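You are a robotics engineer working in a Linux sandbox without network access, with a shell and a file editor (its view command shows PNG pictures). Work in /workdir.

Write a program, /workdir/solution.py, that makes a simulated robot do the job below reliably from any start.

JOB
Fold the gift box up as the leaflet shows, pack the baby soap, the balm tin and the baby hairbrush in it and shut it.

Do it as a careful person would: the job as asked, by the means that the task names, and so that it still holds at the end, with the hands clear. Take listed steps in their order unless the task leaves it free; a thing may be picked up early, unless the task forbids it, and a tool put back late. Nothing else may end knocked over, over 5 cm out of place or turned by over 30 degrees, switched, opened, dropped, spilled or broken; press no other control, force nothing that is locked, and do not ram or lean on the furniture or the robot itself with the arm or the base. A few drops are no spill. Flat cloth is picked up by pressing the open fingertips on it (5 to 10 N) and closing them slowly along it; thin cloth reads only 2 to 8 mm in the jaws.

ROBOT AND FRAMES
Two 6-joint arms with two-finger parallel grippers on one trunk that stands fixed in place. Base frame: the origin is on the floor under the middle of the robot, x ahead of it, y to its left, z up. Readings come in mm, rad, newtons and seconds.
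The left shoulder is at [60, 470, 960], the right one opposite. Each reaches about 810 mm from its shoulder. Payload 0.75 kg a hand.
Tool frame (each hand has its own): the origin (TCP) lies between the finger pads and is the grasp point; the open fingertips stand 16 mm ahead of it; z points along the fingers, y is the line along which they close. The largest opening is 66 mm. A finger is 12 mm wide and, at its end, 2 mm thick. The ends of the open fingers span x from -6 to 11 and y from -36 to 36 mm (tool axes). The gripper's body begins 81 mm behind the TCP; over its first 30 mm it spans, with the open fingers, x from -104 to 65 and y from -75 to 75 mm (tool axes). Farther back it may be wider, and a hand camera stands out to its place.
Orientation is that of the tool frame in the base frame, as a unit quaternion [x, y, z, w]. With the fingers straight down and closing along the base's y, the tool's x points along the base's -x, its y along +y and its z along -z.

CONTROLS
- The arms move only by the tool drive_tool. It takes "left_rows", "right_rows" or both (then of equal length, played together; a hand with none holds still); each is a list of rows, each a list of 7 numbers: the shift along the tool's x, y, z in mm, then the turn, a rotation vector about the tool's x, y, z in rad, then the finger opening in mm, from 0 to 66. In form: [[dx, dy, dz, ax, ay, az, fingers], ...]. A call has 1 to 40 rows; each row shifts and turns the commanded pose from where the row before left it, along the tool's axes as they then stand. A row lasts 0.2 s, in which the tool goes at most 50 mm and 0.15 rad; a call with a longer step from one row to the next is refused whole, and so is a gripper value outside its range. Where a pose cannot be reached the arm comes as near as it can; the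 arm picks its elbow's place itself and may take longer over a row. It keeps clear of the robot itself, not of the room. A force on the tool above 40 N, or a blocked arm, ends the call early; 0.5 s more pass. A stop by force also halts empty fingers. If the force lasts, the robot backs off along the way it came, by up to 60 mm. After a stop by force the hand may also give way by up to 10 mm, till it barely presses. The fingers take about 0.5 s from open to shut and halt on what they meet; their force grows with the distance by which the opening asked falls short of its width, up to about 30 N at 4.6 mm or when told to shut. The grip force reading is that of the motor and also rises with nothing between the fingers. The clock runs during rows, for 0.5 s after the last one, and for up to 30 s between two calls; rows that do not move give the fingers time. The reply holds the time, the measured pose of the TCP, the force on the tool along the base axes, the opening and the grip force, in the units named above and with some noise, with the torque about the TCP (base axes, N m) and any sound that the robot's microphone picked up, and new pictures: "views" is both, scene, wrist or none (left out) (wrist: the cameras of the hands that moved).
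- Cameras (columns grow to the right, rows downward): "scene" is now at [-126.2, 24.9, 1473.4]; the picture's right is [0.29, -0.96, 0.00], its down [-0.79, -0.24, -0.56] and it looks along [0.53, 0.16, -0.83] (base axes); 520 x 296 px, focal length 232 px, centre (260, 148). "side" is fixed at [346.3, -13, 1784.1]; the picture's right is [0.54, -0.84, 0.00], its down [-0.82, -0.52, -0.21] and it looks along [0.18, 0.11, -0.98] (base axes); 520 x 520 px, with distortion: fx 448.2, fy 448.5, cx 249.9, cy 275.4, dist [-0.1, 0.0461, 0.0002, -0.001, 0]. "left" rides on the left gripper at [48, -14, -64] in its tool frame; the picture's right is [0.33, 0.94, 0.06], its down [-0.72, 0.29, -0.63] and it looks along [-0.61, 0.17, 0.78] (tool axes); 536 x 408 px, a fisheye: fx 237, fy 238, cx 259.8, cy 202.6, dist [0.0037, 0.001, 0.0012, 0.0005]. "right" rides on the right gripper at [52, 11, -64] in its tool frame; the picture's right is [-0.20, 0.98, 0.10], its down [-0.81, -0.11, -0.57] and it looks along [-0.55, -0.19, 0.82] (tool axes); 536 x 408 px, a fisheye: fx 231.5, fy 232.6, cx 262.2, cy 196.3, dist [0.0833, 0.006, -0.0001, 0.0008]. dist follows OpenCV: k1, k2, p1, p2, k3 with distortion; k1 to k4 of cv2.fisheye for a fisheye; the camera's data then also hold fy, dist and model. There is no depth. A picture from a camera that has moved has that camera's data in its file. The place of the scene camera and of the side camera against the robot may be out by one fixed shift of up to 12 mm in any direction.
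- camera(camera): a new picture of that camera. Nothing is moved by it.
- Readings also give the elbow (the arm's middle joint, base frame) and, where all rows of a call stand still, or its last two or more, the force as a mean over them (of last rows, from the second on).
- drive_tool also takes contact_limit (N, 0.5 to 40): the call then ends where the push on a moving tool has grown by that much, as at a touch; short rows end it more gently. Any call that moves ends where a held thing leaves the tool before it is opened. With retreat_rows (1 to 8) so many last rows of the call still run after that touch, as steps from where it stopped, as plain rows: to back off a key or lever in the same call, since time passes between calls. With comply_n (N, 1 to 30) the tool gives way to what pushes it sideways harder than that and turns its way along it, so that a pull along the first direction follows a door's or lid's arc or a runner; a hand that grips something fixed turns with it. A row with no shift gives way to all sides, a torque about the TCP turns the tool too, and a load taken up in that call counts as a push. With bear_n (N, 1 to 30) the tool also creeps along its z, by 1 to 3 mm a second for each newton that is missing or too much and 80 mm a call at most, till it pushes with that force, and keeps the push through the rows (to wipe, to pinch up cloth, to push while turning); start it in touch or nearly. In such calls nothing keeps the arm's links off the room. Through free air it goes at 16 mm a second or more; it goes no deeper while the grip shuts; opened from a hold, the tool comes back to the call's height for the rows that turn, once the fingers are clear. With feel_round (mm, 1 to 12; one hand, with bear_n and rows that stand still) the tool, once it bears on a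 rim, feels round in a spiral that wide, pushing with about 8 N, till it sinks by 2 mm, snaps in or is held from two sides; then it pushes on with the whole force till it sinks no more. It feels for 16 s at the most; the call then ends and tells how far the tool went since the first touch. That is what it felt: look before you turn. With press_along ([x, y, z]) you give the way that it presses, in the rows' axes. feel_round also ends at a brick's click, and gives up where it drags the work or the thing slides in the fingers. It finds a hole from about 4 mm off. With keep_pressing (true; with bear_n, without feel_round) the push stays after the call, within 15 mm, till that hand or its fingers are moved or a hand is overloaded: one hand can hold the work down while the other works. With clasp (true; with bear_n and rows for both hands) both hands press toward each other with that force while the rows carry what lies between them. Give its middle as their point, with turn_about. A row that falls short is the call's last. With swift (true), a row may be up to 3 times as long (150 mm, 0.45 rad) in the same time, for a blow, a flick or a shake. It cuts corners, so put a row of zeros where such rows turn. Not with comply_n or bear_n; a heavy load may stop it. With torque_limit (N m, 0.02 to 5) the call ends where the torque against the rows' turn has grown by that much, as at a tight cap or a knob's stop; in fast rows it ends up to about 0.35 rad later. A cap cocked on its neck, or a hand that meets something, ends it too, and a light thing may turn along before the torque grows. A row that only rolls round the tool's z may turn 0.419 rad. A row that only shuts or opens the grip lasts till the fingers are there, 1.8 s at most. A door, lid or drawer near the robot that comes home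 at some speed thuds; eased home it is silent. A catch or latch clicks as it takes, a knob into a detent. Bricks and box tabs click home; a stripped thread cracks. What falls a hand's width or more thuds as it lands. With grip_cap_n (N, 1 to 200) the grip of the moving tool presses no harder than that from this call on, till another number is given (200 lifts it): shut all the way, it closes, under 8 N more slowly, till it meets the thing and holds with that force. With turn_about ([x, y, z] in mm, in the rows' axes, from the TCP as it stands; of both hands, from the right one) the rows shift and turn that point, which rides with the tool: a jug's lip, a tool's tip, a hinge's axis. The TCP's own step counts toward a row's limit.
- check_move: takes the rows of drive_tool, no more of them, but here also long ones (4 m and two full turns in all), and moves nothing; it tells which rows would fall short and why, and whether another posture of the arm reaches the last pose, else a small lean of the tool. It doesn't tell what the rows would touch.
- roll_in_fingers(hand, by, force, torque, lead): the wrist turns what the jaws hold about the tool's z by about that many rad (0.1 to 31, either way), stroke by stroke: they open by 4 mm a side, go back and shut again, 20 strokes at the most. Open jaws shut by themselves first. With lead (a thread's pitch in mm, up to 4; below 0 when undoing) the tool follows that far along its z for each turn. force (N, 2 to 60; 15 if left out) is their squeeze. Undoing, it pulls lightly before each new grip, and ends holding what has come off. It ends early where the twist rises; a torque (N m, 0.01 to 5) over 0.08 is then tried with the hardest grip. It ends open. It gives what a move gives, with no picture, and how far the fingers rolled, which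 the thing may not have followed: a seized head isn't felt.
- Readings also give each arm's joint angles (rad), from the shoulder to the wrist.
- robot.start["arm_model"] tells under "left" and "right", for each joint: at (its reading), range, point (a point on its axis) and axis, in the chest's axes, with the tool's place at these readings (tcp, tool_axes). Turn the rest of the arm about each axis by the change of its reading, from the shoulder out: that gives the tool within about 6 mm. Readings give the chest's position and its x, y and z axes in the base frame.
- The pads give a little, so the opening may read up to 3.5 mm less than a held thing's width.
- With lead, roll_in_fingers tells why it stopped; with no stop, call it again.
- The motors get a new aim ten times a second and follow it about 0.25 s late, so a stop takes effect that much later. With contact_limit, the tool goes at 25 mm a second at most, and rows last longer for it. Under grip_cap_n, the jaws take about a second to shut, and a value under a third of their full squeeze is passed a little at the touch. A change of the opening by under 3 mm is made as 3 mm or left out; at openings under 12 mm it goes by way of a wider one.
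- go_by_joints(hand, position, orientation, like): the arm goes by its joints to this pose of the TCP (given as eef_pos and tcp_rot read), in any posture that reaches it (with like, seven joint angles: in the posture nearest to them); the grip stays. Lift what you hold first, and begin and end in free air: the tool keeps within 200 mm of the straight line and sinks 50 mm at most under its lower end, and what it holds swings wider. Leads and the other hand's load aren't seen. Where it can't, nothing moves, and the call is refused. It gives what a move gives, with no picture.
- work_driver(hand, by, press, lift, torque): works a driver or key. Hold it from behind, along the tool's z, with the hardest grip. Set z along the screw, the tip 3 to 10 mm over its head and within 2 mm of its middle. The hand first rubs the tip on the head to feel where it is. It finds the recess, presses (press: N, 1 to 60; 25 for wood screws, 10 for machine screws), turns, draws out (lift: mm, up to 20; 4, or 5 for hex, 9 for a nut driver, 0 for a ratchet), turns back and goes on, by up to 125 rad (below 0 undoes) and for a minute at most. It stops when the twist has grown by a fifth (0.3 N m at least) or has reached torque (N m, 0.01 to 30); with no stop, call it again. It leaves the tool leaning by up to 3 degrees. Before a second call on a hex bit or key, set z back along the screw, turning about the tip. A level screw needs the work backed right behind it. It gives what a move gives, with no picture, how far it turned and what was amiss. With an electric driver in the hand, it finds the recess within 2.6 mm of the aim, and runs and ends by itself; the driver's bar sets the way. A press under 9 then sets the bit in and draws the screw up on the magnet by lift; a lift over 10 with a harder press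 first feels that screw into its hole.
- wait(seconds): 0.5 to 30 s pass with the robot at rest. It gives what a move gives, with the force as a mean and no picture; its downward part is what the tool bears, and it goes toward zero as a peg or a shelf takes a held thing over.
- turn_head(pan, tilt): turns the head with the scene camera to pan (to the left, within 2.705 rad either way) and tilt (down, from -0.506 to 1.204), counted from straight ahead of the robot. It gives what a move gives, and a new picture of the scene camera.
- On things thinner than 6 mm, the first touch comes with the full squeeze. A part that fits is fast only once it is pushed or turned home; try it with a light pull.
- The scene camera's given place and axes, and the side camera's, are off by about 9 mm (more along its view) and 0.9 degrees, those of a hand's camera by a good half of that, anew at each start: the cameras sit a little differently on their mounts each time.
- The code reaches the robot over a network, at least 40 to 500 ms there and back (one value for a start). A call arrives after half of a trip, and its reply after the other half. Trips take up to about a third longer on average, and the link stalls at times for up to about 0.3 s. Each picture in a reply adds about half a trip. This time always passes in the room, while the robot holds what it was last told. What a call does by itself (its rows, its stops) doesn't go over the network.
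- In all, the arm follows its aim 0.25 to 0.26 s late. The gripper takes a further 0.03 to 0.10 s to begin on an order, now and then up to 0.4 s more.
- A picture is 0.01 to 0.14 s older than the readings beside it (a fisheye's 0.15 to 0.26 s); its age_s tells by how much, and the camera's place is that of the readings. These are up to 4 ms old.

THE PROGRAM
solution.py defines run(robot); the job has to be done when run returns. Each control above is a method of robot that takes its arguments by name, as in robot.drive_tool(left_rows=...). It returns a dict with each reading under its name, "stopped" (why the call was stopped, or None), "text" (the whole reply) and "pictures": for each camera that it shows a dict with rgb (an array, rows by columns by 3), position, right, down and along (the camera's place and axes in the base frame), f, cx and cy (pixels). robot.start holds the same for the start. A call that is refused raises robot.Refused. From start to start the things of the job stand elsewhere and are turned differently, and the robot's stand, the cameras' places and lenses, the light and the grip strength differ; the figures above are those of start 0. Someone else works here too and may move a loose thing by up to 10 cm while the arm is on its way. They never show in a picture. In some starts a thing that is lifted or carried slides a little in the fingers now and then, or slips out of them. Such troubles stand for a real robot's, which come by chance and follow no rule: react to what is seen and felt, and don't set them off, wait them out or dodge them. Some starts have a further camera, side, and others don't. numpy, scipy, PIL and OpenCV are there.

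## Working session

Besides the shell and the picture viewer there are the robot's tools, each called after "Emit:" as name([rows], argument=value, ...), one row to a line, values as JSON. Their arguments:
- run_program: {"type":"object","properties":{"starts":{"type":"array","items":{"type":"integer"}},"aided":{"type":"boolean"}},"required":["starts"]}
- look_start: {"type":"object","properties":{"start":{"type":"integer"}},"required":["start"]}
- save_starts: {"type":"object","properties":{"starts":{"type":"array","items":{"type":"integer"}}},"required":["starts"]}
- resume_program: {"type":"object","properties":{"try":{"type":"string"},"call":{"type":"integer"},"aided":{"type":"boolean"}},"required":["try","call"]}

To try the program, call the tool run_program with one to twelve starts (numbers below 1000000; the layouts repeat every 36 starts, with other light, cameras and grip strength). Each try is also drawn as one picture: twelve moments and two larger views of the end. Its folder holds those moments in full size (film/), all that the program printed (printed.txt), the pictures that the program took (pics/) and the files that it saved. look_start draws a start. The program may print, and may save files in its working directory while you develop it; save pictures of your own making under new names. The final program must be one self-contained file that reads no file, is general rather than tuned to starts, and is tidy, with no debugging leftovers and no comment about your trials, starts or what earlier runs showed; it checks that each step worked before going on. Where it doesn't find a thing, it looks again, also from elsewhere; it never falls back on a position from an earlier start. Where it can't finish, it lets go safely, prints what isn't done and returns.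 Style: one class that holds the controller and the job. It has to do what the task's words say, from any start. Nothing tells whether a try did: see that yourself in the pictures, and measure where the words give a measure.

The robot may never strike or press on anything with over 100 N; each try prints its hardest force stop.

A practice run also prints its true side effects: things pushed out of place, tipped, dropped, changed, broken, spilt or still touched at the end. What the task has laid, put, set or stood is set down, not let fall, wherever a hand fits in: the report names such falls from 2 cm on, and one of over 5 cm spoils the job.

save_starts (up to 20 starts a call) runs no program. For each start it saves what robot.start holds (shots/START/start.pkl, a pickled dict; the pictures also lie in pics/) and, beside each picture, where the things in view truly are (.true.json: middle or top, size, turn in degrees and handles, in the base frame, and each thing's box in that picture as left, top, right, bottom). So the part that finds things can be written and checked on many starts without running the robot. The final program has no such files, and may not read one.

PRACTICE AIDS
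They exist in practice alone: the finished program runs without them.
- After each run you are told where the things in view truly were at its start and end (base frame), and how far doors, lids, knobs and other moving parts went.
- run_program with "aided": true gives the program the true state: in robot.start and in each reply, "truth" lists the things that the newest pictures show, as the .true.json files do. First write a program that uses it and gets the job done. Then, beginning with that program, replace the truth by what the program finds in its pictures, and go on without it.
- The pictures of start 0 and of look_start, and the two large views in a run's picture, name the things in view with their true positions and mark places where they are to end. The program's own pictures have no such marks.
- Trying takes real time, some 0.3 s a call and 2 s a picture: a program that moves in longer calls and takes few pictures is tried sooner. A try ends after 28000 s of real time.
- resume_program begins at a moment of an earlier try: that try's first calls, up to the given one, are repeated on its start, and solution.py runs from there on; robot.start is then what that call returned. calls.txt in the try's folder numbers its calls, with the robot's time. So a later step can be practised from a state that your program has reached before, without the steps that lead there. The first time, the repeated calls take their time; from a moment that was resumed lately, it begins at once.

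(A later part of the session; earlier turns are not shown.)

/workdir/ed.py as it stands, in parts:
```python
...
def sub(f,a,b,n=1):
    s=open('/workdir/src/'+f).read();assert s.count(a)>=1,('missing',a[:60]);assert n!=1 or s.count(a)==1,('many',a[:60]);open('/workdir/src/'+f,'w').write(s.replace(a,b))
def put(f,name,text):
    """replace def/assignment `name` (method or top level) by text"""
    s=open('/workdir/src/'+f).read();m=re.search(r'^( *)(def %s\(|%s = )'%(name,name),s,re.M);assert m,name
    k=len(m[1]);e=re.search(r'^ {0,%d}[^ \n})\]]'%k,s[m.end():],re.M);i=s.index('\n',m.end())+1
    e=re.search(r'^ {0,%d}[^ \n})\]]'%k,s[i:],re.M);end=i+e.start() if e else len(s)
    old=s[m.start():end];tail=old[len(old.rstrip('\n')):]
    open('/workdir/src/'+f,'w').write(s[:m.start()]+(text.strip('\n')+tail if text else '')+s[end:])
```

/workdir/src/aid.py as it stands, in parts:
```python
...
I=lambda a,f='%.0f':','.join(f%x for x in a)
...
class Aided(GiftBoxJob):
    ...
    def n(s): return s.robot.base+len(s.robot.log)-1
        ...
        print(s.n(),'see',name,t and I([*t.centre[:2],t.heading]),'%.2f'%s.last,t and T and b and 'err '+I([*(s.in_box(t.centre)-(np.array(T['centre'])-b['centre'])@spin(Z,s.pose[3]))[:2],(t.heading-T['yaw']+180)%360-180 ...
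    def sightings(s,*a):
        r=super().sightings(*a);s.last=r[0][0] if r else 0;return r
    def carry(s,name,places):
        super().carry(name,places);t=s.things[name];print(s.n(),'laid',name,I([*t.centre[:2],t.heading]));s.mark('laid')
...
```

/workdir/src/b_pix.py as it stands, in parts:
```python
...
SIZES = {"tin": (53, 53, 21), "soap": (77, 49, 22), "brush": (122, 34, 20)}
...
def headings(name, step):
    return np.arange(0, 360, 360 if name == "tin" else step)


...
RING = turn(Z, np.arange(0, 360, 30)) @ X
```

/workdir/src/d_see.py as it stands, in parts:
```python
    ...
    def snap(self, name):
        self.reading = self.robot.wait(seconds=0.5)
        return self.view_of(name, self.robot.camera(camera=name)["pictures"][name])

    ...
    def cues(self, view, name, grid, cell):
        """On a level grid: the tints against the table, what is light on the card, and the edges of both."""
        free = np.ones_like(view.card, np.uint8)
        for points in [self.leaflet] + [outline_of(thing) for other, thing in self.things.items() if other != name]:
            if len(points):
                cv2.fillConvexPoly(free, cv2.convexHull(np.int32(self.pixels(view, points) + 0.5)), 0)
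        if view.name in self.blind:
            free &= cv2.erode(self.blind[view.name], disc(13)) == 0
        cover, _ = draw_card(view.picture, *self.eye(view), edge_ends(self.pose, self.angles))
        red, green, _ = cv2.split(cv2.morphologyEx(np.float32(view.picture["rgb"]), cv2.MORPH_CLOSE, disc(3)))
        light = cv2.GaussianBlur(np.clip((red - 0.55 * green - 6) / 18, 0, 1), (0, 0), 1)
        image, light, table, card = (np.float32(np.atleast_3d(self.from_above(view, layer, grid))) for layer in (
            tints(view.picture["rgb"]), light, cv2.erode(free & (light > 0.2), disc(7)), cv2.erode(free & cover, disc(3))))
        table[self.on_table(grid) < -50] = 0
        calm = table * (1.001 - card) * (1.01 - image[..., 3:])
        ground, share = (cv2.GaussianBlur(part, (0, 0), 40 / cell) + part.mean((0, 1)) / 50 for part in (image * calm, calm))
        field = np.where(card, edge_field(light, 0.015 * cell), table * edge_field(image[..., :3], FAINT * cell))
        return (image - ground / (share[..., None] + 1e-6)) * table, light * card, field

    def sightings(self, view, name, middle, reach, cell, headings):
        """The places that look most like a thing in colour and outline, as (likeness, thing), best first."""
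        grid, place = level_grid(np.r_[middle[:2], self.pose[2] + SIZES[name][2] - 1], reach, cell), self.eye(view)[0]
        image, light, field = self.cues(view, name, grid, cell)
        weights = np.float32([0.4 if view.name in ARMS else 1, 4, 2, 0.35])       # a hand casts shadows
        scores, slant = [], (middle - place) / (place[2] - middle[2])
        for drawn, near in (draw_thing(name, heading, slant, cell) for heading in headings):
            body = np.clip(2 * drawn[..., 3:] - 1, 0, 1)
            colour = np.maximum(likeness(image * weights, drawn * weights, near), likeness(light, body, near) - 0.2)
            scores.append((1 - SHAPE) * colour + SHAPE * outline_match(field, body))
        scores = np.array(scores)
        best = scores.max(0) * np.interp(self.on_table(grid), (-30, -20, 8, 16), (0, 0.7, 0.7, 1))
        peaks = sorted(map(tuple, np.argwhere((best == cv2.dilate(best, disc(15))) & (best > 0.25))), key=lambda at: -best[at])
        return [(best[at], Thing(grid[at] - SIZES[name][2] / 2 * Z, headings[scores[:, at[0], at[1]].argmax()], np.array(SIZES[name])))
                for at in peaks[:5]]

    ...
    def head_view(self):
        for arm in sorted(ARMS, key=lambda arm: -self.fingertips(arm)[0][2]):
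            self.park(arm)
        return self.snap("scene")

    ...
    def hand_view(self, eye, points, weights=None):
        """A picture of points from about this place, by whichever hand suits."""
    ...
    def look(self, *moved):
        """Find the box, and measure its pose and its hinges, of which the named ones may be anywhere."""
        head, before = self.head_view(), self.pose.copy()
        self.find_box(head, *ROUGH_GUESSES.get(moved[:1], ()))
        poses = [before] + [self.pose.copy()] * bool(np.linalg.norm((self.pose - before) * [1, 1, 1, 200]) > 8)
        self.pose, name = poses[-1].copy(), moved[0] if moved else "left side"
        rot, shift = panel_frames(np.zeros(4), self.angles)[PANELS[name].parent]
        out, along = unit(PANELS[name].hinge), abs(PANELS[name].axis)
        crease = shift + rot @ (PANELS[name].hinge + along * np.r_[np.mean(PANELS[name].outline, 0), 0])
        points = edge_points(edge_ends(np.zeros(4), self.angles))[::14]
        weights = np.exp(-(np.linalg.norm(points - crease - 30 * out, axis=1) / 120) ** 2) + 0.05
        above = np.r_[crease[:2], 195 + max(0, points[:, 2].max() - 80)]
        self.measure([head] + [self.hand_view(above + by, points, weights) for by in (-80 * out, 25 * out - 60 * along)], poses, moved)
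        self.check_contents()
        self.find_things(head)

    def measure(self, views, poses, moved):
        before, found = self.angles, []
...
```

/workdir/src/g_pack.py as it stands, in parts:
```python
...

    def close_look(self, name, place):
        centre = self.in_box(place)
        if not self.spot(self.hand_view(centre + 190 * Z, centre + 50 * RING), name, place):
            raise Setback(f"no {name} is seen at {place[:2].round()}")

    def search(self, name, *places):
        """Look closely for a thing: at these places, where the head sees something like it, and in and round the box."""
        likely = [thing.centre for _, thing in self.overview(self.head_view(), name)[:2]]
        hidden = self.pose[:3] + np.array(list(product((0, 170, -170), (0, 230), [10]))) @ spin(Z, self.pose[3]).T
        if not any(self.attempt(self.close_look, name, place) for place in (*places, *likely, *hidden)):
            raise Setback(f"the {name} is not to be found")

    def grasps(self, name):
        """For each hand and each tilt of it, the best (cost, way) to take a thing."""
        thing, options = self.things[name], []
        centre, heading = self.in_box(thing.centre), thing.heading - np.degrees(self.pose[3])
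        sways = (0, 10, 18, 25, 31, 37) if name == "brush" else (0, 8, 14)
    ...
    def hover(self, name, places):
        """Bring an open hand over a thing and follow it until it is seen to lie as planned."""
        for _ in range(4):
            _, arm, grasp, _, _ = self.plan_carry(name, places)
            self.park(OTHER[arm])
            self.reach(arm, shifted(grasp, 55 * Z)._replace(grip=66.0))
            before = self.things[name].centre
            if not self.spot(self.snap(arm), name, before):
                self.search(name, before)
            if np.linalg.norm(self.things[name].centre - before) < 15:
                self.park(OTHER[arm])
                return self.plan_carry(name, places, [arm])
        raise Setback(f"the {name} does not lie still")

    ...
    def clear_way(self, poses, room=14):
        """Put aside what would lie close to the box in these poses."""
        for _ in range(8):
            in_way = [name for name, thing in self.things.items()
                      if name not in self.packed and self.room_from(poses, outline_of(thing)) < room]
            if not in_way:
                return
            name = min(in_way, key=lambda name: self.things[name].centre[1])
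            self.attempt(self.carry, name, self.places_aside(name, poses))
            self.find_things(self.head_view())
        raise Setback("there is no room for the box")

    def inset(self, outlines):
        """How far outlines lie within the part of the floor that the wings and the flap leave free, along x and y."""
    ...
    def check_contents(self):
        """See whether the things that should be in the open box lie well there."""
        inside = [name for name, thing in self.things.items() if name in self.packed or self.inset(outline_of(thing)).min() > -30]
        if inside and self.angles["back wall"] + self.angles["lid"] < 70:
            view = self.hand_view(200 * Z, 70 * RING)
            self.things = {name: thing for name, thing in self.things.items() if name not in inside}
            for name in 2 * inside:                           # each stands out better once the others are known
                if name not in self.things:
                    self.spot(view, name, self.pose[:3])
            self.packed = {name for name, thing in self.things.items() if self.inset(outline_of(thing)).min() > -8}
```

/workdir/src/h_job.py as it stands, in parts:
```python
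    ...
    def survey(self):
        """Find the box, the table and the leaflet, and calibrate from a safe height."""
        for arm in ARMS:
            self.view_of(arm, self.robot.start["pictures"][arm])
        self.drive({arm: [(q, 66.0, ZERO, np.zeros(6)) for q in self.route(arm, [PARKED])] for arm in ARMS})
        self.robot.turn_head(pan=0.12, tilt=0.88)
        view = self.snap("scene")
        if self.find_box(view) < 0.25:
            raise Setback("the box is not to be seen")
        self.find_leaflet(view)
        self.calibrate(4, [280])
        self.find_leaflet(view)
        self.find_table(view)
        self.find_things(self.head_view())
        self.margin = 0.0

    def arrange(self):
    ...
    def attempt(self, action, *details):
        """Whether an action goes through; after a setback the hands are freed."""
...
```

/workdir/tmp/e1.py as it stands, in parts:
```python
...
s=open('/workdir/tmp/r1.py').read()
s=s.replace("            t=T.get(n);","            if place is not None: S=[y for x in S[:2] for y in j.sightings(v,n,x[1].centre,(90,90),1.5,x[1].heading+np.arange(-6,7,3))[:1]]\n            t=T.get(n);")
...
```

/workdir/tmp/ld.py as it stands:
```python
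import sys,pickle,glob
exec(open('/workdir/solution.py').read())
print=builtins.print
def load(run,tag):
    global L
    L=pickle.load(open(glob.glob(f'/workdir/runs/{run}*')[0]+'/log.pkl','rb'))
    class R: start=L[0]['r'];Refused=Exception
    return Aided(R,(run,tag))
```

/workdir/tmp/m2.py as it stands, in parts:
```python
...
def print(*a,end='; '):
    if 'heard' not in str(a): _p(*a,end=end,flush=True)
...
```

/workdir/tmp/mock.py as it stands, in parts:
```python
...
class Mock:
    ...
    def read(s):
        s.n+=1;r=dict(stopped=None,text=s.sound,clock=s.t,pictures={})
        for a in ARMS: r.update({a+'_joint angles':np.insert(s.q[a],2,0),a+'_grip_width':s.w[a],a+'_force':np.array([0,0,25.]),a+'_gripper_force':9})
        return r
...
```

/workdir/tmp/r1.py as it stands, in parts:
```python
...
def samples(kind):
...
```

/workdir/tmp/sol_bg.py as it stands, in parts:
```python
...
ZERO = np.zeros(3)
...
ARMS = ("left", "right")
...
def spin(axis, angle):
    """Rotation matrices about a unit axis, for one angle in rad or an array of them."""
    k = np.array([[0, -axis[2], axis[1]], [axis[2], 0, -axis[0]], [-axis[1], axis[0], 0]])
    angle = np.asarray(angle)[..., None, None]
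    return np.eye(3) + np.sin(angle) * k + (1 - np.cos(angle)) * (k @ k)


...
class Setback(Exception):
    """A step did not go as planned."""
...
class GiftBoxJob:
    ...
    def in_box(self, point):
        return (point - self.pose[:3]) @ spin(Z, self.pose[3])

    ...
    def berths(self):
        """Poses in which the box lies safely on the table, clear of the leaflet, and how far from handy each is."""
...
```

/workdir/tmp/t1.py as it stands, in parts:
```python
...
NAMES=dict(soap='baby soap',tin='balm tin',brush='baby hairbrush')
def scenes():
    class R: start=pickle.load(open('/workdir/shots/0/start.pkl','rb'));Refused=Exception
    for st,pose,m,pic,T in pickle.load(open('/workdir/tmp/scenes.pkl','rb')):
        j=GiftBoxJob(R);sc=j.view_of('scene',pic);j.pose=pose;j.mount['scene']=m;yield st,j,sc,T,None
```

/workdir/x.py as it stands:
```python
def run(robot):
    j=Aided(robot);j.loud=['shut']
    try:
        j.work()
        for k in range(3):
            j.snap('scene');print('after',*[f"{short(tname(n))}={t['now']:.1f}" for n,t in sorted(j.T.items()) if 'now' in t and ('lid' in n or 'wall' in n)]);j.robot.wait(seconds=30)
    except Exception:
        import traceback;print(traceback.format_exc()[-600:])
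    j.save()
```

```bash
cd /workdir && cat src/f_slide.py; cat ed.py pr.sh fl.sh; cat tmp/r1.py; cat tmp/m1.py
```

```text
    # ---- Sliding the box over the table

    def plan_stroke(self, arm, spots, step):
        """The best (cost, ways) to press on one of these spots (cost, x, y) and take it through a step of the box's pose."""
        shift, options = step[:3] @ spin(Z, self.pose[3]), []
        for own, *spot in spots:
            force = np.interp(np.linalg.norm(spot - self.in_box(SHOULDER[arm])[:2]), (230, 380), (12, 19))   # stiff when drawn in
            for cost, (above, down), _ in self.holds(arm, [spot]):
                tips = [spin(Z, t * step[3]) @ down.tip + t * shift for t in np.linspace(0, 1, 4)]
                pushes = force * (0.5 * unit(np.gradient(tips, axis=0)) - Z)
                options.append((own + cost, [above, *[Way(tip, down.rot, 0.0, push) for tip, push in zip(tips, pushes)]], None))
        rated = self.rate(arm, options, self.standing())
        return (rated[0][0], rated[0][1][1]) if rated else (np.inf, None)

    def plan_slide(self, gap):
        """Strokes that take the box some of the way: of both hands, which can turn it too, or of one."""
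        flat = set(PANELS) - set(self.standing())
        ends = {"right": (("inner wall", -170), ("front wall", -116), ("floor", -30), ("floor", 40)),
                "left": (("lid", 280), ("lid", 220))}
        ahead, plans = unit(gap[:3]) @ spin(Z, self.pose[3]), []
        middle = [(abs(np.cross(ahead, [x, y - BALANCE, 0])[2]) / 8 + np.hypot(x, y - BALANCE) / 60
                   + max(0, -ahead @ [x, y - BALANCE, 0]) / 10, x, y)
                  for x, y in product((-65, -30, 0, 30, 65), (-55, -20, 15, 50, 68, 116, 170, 230))]
        for share in (1, 0.7, 0.4):
            both = {arm: self.plan_stroke(arm, [(n + abs(x) / 50, x, y) for n, (name, y) in enumerate(ends[arm])
                                                for x in (-50, 0, 50) if name in flat], share * gap) for arm in ARMS}
            for own, strokes in [(0, both)] + [(1 + 60 * abs(gap[3]), {arm: self.plan_stroke(arm, middle, share * gap * [1, 1, 0, 0])})
                                               for arm in ARMS]:
                plans.append((own + 25 * (1 - share) + max(cost for cost, _ in strokes.values()), strokes))
        cost, strokes = min(plans, key=lambda plan: plan[0])
        if np.isinf(cost):
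            raise Setback("the box is out of reach")
        return {arm: ways for arm, (_, ways) in strokes.items()}

    def stroke(self, strokes):
        for arm, ways in strokes.items():
            higher = self.hold_down(arm, ways[:2], -ways[1].push[2])
            strokes[arm] = [shifted(way, higher) for way in ways[1:]]
        self.move({arm: ways[:1] for arm, ways in strokes.items()})
        self.move(strokes, pace=6)
        self.withdraw(*strokes)

    def slide_box(self, goal):
        for within in range(12, 40, 4):
            self.clear_way(np.linspace(self.pose, goal, 6))
            self.attempt(self.stroke, self.plan_slide((goal - self.pose) * [1, 1, 0, 1]))
            view = self.head_view()
            self.find_box(view)
            self.find_things(view)
            if np.linalg.norm((goal - self.pose) * [1, 1, 0, 150]) < within:
                return
        raise Setback("the box does not slide as it should")

    def berths(self):
        """Poses in which the box lies safely on the table, clear of the leaflet, and how far from handy each is."""
        poses = np.array(list(product(range(340, 501, 15), range(-160, 161, 20), [self.pose[2]], np.radians(range(-30, 46, 15)))))
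        turns = np.swapaxes(spin(Z, poses[:, 3]), 1, 2)
        footing = self.on_table(poses[:, None, :3] + np.array(list(product((-80, 80), (-60, 250), [0]))) @ turns).min(1)
        outline = poses[:, None, :3] + edge_ends(np.zeros(4), self.angles)[0, ::3] @ turns
        room = cKDTree(self.leaflet).query(outline)[0].min(1)
        costs = np.hypot((poses[:, 0] - 408 - 100 * poses[:, 3]) / 20, (poses[:, 1] - 20) / 35) + 6 * abs(poses[:, 3])
        costs += np.maximum(10 - footing, 0) / 3 + np.maximum(100 - room, 0) / 15
        able = (footing > -25) & (room > 30)
        return poses[able], costs[able]

    def cost_at(self, pose, step):
        """How hard a step would be with the box in a pose and nothing loose round it."""
        here, things = self.pose, self.things
        self.pose, self.things = pose, {}
        try:
            return step.plan(*step.details)[0]
        except Setback:
            return np.inf
        finally:
            self.pose, self.things = here, things

    def bring_within_reach(self, step):
        """Slide the box where a step is much easier there than here."""
        poses, costs = self.berths()
        best, goal = self.cost_at(self.pose, step) - 14, None
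        costs = costs + np.linalg.norm((poses - self.pose) * [1, 1, 0, 200], axis=1) / 40
        for k in np.argsort(costs)[:400]:
            if costs[k] + 4 >= best:
                break
            if (cost := costs[k] + self.cost_at(poses[k], step)) < best:
                best, goal = cost, poses[k]
        if goal is not None:
            self.slide_box(goal)
            self.look()
import re
def sub(f,a,b,n=1):
    s=open('/workdir/src/'+f).read();assert s.count(a)>=1,('missing',a[:60]);assert n!=1 or s.count(a)==1,('many',a[:60]);open('/workdir/src/'+f,'w').write(s.replace(a,b))
def put(f,name,text):
    """replace def/assignment `name` (method or top level) by text"""
    s=open('/workdir/src/'+f).read();m=re.search(r'^( *)(def %s\(|%s = )'%(name,name),s,re.M);assert m,name
    k=len(m[1]);e=re.search(r'^ {0,%d}[^ \n})\]]'%k,s[m.end():],re.M);i=s.index('\n',m.end())+1
    e=re.search(r'^ {0,%d}[^ \n})\]]'%k,s[i:],re.M);end=i+e.start() if e else len(s)
    old=s[m.start():end];tail=old[len(old.rstrip('\n')):]
    open('/workdir/src/'+f,'w').write(s[:m.start()]+(text.strip('\n')+tail if text else '')+s[end:])
for d in $(ls -d /workdir/runs/$(ls /workdir/runs | tail -1 | cut -c1-3)*); do echo "== $(basename $d) last call: $(tail -1 $d/calls.txt | cut -c1-20)"; tail -c ${1:-5000} $d/out.txt; done
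# anomalies of a run prefix
for d in /workdir/runs/$1*; do echo "== $(basename $d)"; grep -v '^   [0-9]' $d/out.txt | grep -v '^Setback: stopped' | grep -E "${2:-!|Setback|Giving|rror|^end|after|shut}" | sed 's/stopped in row.*//' | cut -c1-${3:-120}; done
exec(open('/workdir/tmp/k1.py').read())
def samples(kind):
    for f in sorted(glob.glob(f'/workdir/tmp/rs/{kind}*.pkl')):
        st,v,place,T=pickle.load(open(f,'rb'));j=job(st);v=mkview(j,*v)
        if j.angles['lid']>30: continue
        yield f[21:-4],j,v,place,{n:Thing(np.array(t['centre']),t['yaw'],np.array(SIZES[n])) for n,t in T.items()}
    if kind=='head':
        for st,j,sc,T,L in scenes():
            j.find_table(sc);j.find_leaflet(sc)
            yield f's{st}',j,sc,None,{n:Thing(np.array(T[m]['centre']),T[m]['yaw'],np.array(SIZES[n])) for n,m in NAMES.items() if m in T}
def visible(j,v,t):
    px=j.pixels(v,outline_of(t))
    if v.name=='scene': return (sample(v.card,px)==0).mean()<.1
    return sample(cv2.erode(j.blind[v.name],disc(13)),px,1).mean()<.1 and np.linalg.norm((t.centre-j.eye(v)[0])[:2])<170
def evaluate(kind):
    R=[]
    for tag,j,v,place,T in samples(kind):
        for n in SIZES:
            j.things={m:t for m,t in T.items() if m!=n}
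            S=j.overview(v,n) if place is None else j.sightings(v,n,place,(150,150),3,headings(n,10))
            if place is not None: S=[y for x in S[:2] for y in j.sightings(v,n,x[1].centre,(90,90),1.5,x[1].heading+np.arange(-6,7,3))[:1]]
            t=T.get(n);d=[np.linalg.norm((x[1].centre-t.centre)[:2]) if t else 99 for x in S]
            vis=t is not None and visible(j,v,t) and (place is None or abs(t.centre-place)[:2].max()<110)
            box=t is not None and j.inset(outline_of(t)).min()>-30
            R.append((tag,n,vis,box,max([0]+[x[0] for x,e in zip(S,d) if e<22]),max([0]+[x[0] for x,e in zip(S,d) if e>45]),[x[1].centre for x,e in zip(S,d) if e>45][:1]))
    for n in SIZES:
        for box in (0,1):
            a=sorted((r[4],r[0]) for r in R if r[1]==n and r[2] and r[3]==box)
            if a: print(n,['table','box'][box],len(a),'med %.2f'%a[len(a)//2][0],*['%.2f %s'%x for x in a[:4]])
        a=sorted((r[5],r[0]+'@'+I(r[6][0][:2])) for r in R if r[1]==n and r[6])[::-1];print('   false',*['%.2f %s'%x for x in a[:4]],'| >true:',sum(r[1]==n and r[2] and r[5]>r[4] for r in R))
if sys.argv[0].endswith('r1.py'): exec(';'.join(sys.argv[2:]));evaluate(sys.argv[1])
exec(open('/workdir/tmp/mock.py').read())
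for st in map(int,sys.argv[1:]):
    m=Mock(st);j=Dry(m);j.work();print(m.n,m.t,time.process_time())
```

```bash
cd /workdir && cat > tmp/edit1.py <<'EOF'
import sys; sys.path.insert(0,'/workdir')
from ed import *
sub('d_see.py','FAINT * cell','0.004 * cell')
sub('d_see.py','''        weights = np.float32([0.4 if view.name in ARMS else 1, 4, 2, 0.35])       # a hand casts shadows
''','''        lightness, shape = (0.4, 0.6) if view.name in ARMS else (1, 0.5)      # a hand sees sharper, but casts shadows
        weights = np.float32([lightness, 4, 2, 0.35])
''')
sub('d_see.py','(1 - SHAPE) * colour + SHAPE *','(1 - shape) * colour + shape *')
sub('d_see.py','''        self.check_contents()
        self.find_things(head)
''','''        self.find_things(head)
        self.check_contents()
''')
put('g_pack.py','overview','')
put('g_pack.py','find_things','''
    def adopt(self, name, found, least, believed):
        """Know a thing by the best of these sightings, if it is good enough. One at the believed place needs less."""
        scores = [score + 0.1 * (believed is not None and np.linalg.norm(thing.centre - believed.centre) < 20)
                  for score, thing in found]
        if max(scores, default=0) > least:
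            self.things[name] = found[np.argmax(scores)][1]

    def find_things(self, view):
        """Follow the things on the table in a view of the head, and search for those whose place is not known."""
        for name, thing in list(self.things.items()):
            if name not in self.packed:
                found = self.sightings(view, name, thing.centre, (220, 220), 4, headings(name, 15))
                self.adopt(name, [f for f in found if np.linalg.norm(f[1].centre - thing.centre) < 130], 0.46, thing)
        for name in SIZES:
            if name not in self.things:
                self.search(name)
''')
put('g_pack.py','spot','''
    def spot(self, view, name, place, least):
        """Whether a hand's view shows a thing at or near a place. The thing is then known as seen there."""
        believed, found = self.things.pop(name, None), []
        for _, rough in self.sightings(view, name, place, (150, 150), 3, headings(name, 10))[:2]:
            found += self.sightings(view, name, rough.centre, (90, 90), 1.5, rough.heading + np.arange(-6, 7, 2))[:1]
        self.adopt(name, found, least, believed)
        return name in self.things
''')
put('g_pack.py','close_look','''
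    def close_look(self, name, place, aside, least):
        centre = self.in_box(place)
        if not self.spot(self.hand_view(centre + aside + 190 * Z, centre + 50 * RING), name, place, least):
            raise Setback(f"no {name} is seen at {place[:2].round()}")
''')
put('g_pack.py','search','''
    def search(self, name, *places):
        """Look closely for a thing: at these places, where the head sees something like it, and in and round the box."""
        found = self.sightings(self.head_view(), name, np.array([480, 0, self.pose[2]]), (300, 620), 4, headings(name, 15))
        hidden = self.pose[:3] + np.array(list(product((0, 170, -170), (0, 230), [10]))) @ spin(Z, self.pose[3]).T
        for (aside, least), place in product(((ZERO, 0.56), (-70 * X + 50 * Y, 0.46)),
                                             (*places, *[thing.centre for _, thing in found[:4]], *hidden)):
            if self.attempt(self.close_look, name, place, aside, least):
                return
        raise Setback(f"the {name} is not to be found")
''')
sub('g_pack.py','self.spot(self.snap(arm), name, before):','self.spot(self.snap(arm), name, before, 0.52):')
sub('g_pack.py','''                    self.spot(view, name, self.pose[:3])
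''','''                    self.spot(view, name, self.pose[:3], 0.52)
            for name in inside:
                if name not in self.things:
                    self.search(name, self.pose[:3])
''')
sub('h_job.py','''        self.find_things(self.head_view())
        self.margin = 0.0
''','''        self.margin = 0.0
''')
sub('h_job.py','''        poses, costs = self.berths()
        goal = poses[costs.argmin()]
''','''        self.find_things(self.head_view())
        poses, costs = self.berths()
        goal = poses[costs.argmin()]
''')
sub('aid.py','''    def sightings(s,*a):
        r=super().sightings(*a);s.last=r[0][0] if r else 0;return r
''','''    def adopt(s,name,found,*a):
        s.last=max([0]+[f[0] for f in found]);b=s.things.get(name);super().adopt(name,found,*a)
        if b and np.linalg.norm(s.things[name].centre-b.centre)>25: print(s.n(),'head sees',name,'moved to',I(s.things[name].centre[:2]),'%.2f'%s.last)
''')
EOF
python3 tmp/edit1.py && sh mk2.sh x.py && cat tmp/mock.py tmp/m2.py tmp/k1.py && sed -n 1,12p src/g_pack.py
```

```text
__name__='x';exec(open('/workdir/tmp/t1.py').read())
import sys
class Mock:
    class Refused(Exception): pass
    sound=''
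    def __init__(s,st):
        _,j,sc,T,_=[x for x in scenes() if x[0]==st][0];j.find_table(sc);j.find_leaflet(sc)
        s.table,s.leaflet,s.pose,s.angles=j.table,j.leaflet,j.pose.copy(),dict(j.angles)
        s.things={n:Thing(np.array(T[NAMES[n]]['centre']),T[NAMES[n]]['yaw'],np.array(SIZES[n])) for n in SIZES if NAMES[n] in T}
        d=pickle.load(open('/workdir/shots/0/start.pkl','rb'));s.q={a:np.delete(d[a+'_joint angles'],2) for a in ARMS};s.w={a:66. for a in ARMS};s.held={};s.n=0;s.t=0
        s.cam={n:dict(d['pictures'][n]) for n in (*ARMS,'scene')};s.br={};s.head=(.3,.98)
        for a in ARMS:
            p,R=forward(a,s.q[a])[:2];s.br[a]=((s.cam[a]['position']-p)@R,R.T@camera_axes(s.cam[a]))
        s.cmd={a:forward(a,s.q[a]+lag_terms(a,s.q[a],np.zeros(6))@LAG)[:2] for a in ARMS};s.start=s.read();s.start["pictures"]=s.cam
    def read(s):
        s.n+=1;r=dict(stopped=None,text=s.sound,clock=s.t,pictures={})
        for a in ARMS: r.update({a+'_joint angles':np.insert(s.q[a],2,0),a+'_grip_width':s.w[a],a+'_force':np.array([0,0,25.]),a+'_gripper_force':9})
        return r
    def wait(s,seconds): s.t+=seconds;return s.read()
    def turn_head(s,pan,tilt): s.head=pan,tilt;return s.read()
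    def drive_tool(s,**k):
        for a in ARMS:
            for row in k.get(a+'_rows',[]):
                p,R=s.cmd[a];s.cmd[a]=p+R@row[:3],R@Rotation.from_rotvec(row[3:6]).as_matrix()
            if a+'_rows' in k:
                q=inverse(a,*s.cmd[a]);s.q[a]=q-lag_terms(a,q,np.zeros(6))@LAG;s.w[a]=row[6];p,R=forward(a,s.q[a])[:2];p=p+R@TIP
                if a in s.held:
                    n,c,h=s.held[a];s.things[n]=s.things[n]._replace(centre=p+R@c,heading=bearing(R@h))
                    if row[6]>GRIP_WIDTH[n]: del s.held[a]
                for n,t in s.things.items():
                    if row[6]<1 and np.linalg.norm(t.centre-p)<22: s.held[a]=n,(t.centre-p)@R,turn(Z,t.heading)[:,0]@R;s.w[a]=GRIP_WIDTH[n]-3
        s.t+=.7+.2*max(len(k.get(a+'_rows',[])) for a in ARMS);return s.read()
    def camera(s,camera):
        c=dict(s.cam[camera])
        if camera in ARMS:
            p,R=forward(camera,s.q[camera])[:2];pl,ax=p+R@s.br[camera][0],R@s.br[camera][1]
        else: pl,ax=np.array([-115,11,1480.]),spin(Z,s.head[0])@spin(Y,s.head[1])@np.c_[-Y,-Z,X]
        c.update(position=pl,right=ax[:,0],down=ax[:,1],along=ax[:,2]);im=np.zeros_like(c['rgb']);im[:]=(160,155,150)
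        im[draw_card(c,pl,ax,edge_ends(s.pose,s.angles))[0]>0]=(20,75,70)
        def poly(P,col): cv2.fillConvexPoly(im,cv2.convexHull(np.int32(16*to_pixels(c,(P-pl)@ax))),[float(x) for x in col],shift=4)
        a=np.linspace(0,6.28,40)
        for n,t in s.things.items():
            for pw,x,y,z,l,w,li,pk,ye,_ in LOOKS[n][2:]:
                P=np.c_[x+l*np.sign(np.cos(a))*abs(np.cos(a))**(2/pw),y+w*np.sign(np.sin(a))*abs(np.sin(a))**(2/pw),0*a+z-t.size[2]/2]@turn(Z,t.heading).T+t.centre
                if ((P-pl)@ax)[:,2].min()>0: poly(P,np.array([175,170,165])*np.exp(li+np.array([pk/2+ye/3,-pk/2+ye/3,-2*ye/3]))-15)
        if camera in ARMS:
            for sd in (1,-1): poly(np.array([(x+sl*b,sd*(s.w[camera]/2+y+fl*b),16-b) for (x,sl),(y,fl),b in product(((-1.3,-.349),(8.4,.209)),((0,.08),(1.56,.416)),(0,50))])@R.T+p,(15,15,15))
        c['rgb']=im;s.n+=1
        T=[dict(name='gift box',centre=s.pose[:3].copy(),yaw=np.degrees(s.pose[3]))]+[dict(name='gift box '+n,now=a) for n,a in s.angles.items() if n!='floor']+[dict(name=NAMES[n],centre=t.centre,yaw=t.heading) for n,t in s.things.items()]
        return dict(stopped=None,text='',pictures={camera:c},truth=T)
class Dry(Aided):
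    cheat=False
    def __init__(s,m): super().__init__(m);Dry.m=m
    def mark(s,tag): pass
    def state(s): return None
    def snap(s,n):
        v=super().snap(n);s.robot.log[-1]=dict(r={});return v
    def find_table(s,v): s.table=s.m.table
    def find_leaflet(s,v): s.leaflet=s.m.leaflet
    def plan_slide(s,gap):
        r=super().plan_slide(gap);w=list(r.values());a,b=[np.array([s.in_room(x[k]).tip for x in w]) for k in(1,-1)]
        d=np.radians(bearing(b[1]-b[0])-bearing(a[1]-a[0])) if len(w)>1 else 0
        s.m.pose=np.r_[b.mean(0)+spin(Z,d)@(s.m.pose[:3]-a.mean(0)),s.m.pose[3]+d];return r
    def bite(s,p,n,t):
        super().bite(p,n,t);A=s.m.angles;A[n]=min(A[n]+32,dict(s=88,w=96,f=50)[n.split()[-1][0]])
    def fold_side(s,p,n,o): super().fold_side(p,n,o);s.m.angles.update({n:92,**dict.fromkeys(EARS[n],-40)})
    def fold_ear(s,p,n,o): super().fold_ear(p,n,o);s.m.angles[n]=90;s.m.angles[PANELS[n].parent]=81
    def true_side(s,p,n): super().true_side(p,n);s.m.angles[n]=91
    def raise_front(s,p): super().raise_front(p);s.m.angles['front wall']=50
    def roll_front(s,p): super().roll_front(p);s.m.angles.update({'front wall':90,'wall top':78,'inner wall':101})
    def press_crest(s,*a): s.m.sound='heard: click, click';super().press_crest(*a);s.m.sound='';s.m.angles.update({'front wall':89,'wall top':90,'inner wall':89})
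    def lift_lid(s,p): super().lift_lid(p);s.m.angles['back wall']=25
    def shut_lid(s,p): super().shut_lid(p);s.m.angles.update({'back wall':88,'lid':93,'flap':86,'left wing':90,'right wing':90})
exec(open('/workdir/tmp/mock.py').read())
class Fast(Dry):
    def sync(s): s.pose=s.m.pose.copy();s.angles={k:np.float64(v) for k,v in s.m.angles.items()}
    def snap(s,n): return None
    def find_box(s,*a): s.sync();return 1
    def calibrate(s,*a): s.sync()
    def measure(s,*a): s.sync()
    def find_things(s,v): s.things.update({n:t for n,t in s.m.things.items() if n not in s.packed})
    def spot(s,v,n,p): s.things[n]=s.m.things[n];return True
    def do(s,step):
        p=step.plan
        def plan(*a):
            r=p(*a);s.cost=r[:2];return r
        try: GiftBoxJob.do(s,step._replace(plan=plan))
        finally:
            if s.cost[0]>14: print(short(step.title),'%.0f'%s.cost[0],end='; ')
    def carry(s,n,places):
        c=s.plan_carry(n,places)[0];GiftBoxJob.carry(s,n,places);t=s.things[n]
        if s.inset(outline_of(t)).min()>-9: print(n[0]+'@'+I([*s.in_box(t.centre)[:2],(t.heading-np.degrees(s.pose[3]))%180,c]))
        elif c>14: print(n,'%.0f'%c,I(t.centre[:2]),end='; ')
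    def plan_slide(s,gap):
        global print
        p=print;print=lambda*a:0;r=super().plan_slide(gap);print=p;print('>',I(s.m.pose[[0,1,3]]*[1,1,57.3]),end='; ');return r
_p=print
def print(*a,end='; '):
    if 'heard' not in str(a): _p(*a,end=end,flush=True)
for st in map(int,sys.argv[1:]):
    _p('\n',st,end=': ')
    try: m=Mock(st);j=Fast(m);j.work()
    except Exception as e:
        import traceback;_p(traceback.format_exc()[-300:])
__name__='x';exec(open('/workdir/tmp/t1.py').read())
class R0: start=pickle.load(open('/workdir/shots/0/start.pkl','rb'));Refused=Exception
def job(st):
    j=GiftBoxJob(R0);j.__dict__.update(copy.deepcopy(st));j.things={k:Thing(*t) for k,t in j.things.items()};return j
def mkview(j,n,p,q): return j.without_hand(View(n,p,q,np.zeros(6),*find_features(p)))
def looks(pat='*'):
    for f in sorted(glob.glob(f'/workdir/tmp/ds/look_{pat}.pkl')):
        st,V,moved,T,head=pickle.load(open(f,'rb'));j=job(st)
        yield f[21:-4],j,[mkview(j,*v) for v in V if v[0]!='scene'],moved,{**j.angles,**{tname(n):t['now'] for n,t in T.items() if 'now' in t}},mkview(j,'scene',head,None)
def overlay(j,v,k=1):
    im=cv2.resize((255*(v.picture['rgb'][:,:,::-1]/255.)**.6).astype(np.uint8),None,fx=k,fy=k,interpolation=cv2.INTER_CUBIC)
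    _,P=draw_card(v.picture,*j.eye(v),edge_ends(j.pose,j.angles))
    for p in P[EDGES[STEP_EDGE,1]==0]: cv2.circle(im,tuple(np.int32((p[0]+.5)*k)),0,(0,255,255))
    for p in v.dots: cv2.circle(im,tuple(np.int32((p+.5)*k)),1,(0,0,255))
    for p in v.rims: cv2.circle(im,tuple(np.int32((p[:2]+.5)*k)),0,(255,0,255))
    return im

    # ---- Carrying the loose things

    def adopt(self, name, found, least, believed):
        """Know a thing by the best of these sightings, if it is good enough. One at the believed place needs less."""
        scores = [score + 0.1 * (believed is not None and np.linalg.norm(thing.centre - believed.centre) < 20)
                  for score, thing in found]
        if max(scores, default=0) > least:
            self.things[name] = found[np.argmax(scores)][1]

    def find_things(self, view):
        """Follow the things on the table in a view of the head, and search for those whose place is not known."""
```

```bash
cd /workdir && export OMP_NUM_THREADS=1 && cat tmp/t1.py && cat > tmp/r3.py <<'EOF'
exec(open('/workdir/tmp/r1.py').read())
P=np.array([T[m]['centre'] for st,j,sc,T,L in scenes() for m in NAMES.values() if m in T]);print(P.min(0),P.max(0),len(P))
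R=[]
for k,(tag,j,v,place,T) in enumerate(samples('hand')):
    if k%2: continue
    for n in SIZES:
        j.things={}
        S=j.sightings(v,n,place,(150,150),3,headings(n,10))
        S=[y for x in S[:3] for y in j.sightings(v,n,x[1].centre,(90,90),1.5,x[1].heading+np.arange(-6,7,6))[:1]]
        for sc,t in S:
            for m in T:
                if m!=n and np.linalg.norm((t.centre-T[m].centre)[:2])<45: R.append((n,m,sc,tag))
for n in SIZES:
    for m in SIZES:
        a=sorted((r[2],r[3]) for r in R if r[:2]==(n,m))[::-1]
        if a: print(n,'on',m,*['%.2f %s'%x for x in a[:4]])
EOF
time python3 tmp/r3.py
```

```text
exec(open('/workdir/tmp/ld.py').read())
def jobs(pat='091*'):
    for d in sorted(glob.glob('/workdir/runs/'+pat)):
        L=pickle.load(open(d+'/log.pkl','rb'))
        class R: start=L[0]['r'];Refused=Exception
        j=GiftBoxJob(R);T={}
        for e in L[:9]: T.update({t['name']:t for t in e['r'].get('truth') or []})
        pic=[e for e in L if e['tag']=='camera' and 'scene' in e['r']['pictures']][0]['r']['pictures']['scene']
        sc=j.view_of('scene',pic);j.pose=np.array([0,0,740.,0]);s=j.find_box(sc)
        b=T['gift box'];j.err=np.r_[j.pose[:3]-b['centre'],np.degrees(j.pose[3])-b['yaw']];j.score=s
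        yield int(d.split('start')[1]),j,sc,T,L
def sheet(I,n=4,f='a'):
    I=I+[I[0]*0]*(-len(I)%n);cv2.imwrite(f'/workdir/tmp/{f}.png',np.vstack([np.hstack(I[i:i+n]) for i in range(0,len(I),n)]))
if __name__=='__main__':
    I=[]
    for st,j,sc,T,L in jobs():
        print(st,'%.2f'%j.score,j.err,sc.picture['f'])
        f=sc.picture['f'];k=2.0*213/f
        im=cv2.warpAffine(sc.picture['rgb'][:,:,::-1],np.array([[k,0,270-260*k],[0,k,265-148*k]]),(540,340),flags=cv2.INTER_CUBIC);cv2.putText(im,str(st),(3,14),0,.5,(0,255,255),1);I.append(im)
    sheet(I,3)
import os,json
def shots():
    for st in sorted(map(int,os.listdir('/workdir/shots'))):
        d=pickle.load(open(f'/workdir/shots/{st}/start.pkl','rb'));T={}
        for f in glob.glob(f'/workdir/shots/{st}/pics/*.true.json'):
            t=json.load(open(f));t=t if isinstance(t,list) else t['things'];T.update({x['name']:x for x in t})
        class R: start=d;Refused=Exception
        j=GiftBoxJob(R);sc=j.view_of('scene',d['pictures']['scene']);j.pose=np.array([0,0,740.,0]);j.score=j.find_box(sc)
        b=T['gift box'];j.err=np.r_[j.pose[:3]-b['centre'],np.degrees(j.pose[3])-b['yaw']]
        yield st,j,sc,T,d
def truecam(j,sc,T):
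    b=T['gift box'];p=np.r_[b['centre'],np.radians(b['yaw'])];j.mount['scene'][:3]=(j.pose[:3]-p[:3])@j.eye(sc)[1];j.pose=p
    j.fit([sc],j.arm_unknowns()[:6],(6,4,3,2,2))
NAMES=dict(soap='baby soap',tin='balm tin',brush='baby hairbrush')
def scenes():
    class R: start=pickle.load(open('/workdir/shots/0/start.pkl','rb'));Refused=Exception
    for st,pose,m,pic,T in pickle.load(open('/workdir/tmp/scenes.pkl','rb')):
        j=GiftBoxJob(R);sc=j.view_of('scene',pic);j.pose=pose;j.mount['scene']=m;yield st,j,sc,T,None
[ 249. -313.  740.] [668. 117. 759.] 174
tin on soap 0.53 098_81_1261 0.49 098_81_1061 0.45 098_81_1347 0.44 098_81_1347
tin on brush 0.47 097_86_0082 0.40 098_86_0079 0.38 096_3_0849 0.38 094_14_0079
soap on tin 0.42 098_86_1202 0.40 097_84_0079 0.38 098_81_0995 0.38 098_86_1233
soap on brush 0.41 098_81_1181 0.40 098_81_1533 0.40 098_81_1533 0.36 098_86_1169
brush on tin 0.56 098_75_0039 0.52 097_86_0060 0.45 098_81_1322 0.44 098_86_1202
brush on soap 0.57 098_86_1169 0.52 098_86_0039 0.46 094_14_0039 0.44 094_6_0056
real	2m19.816s
user	2m15.393s
sys	0m3.449s
```

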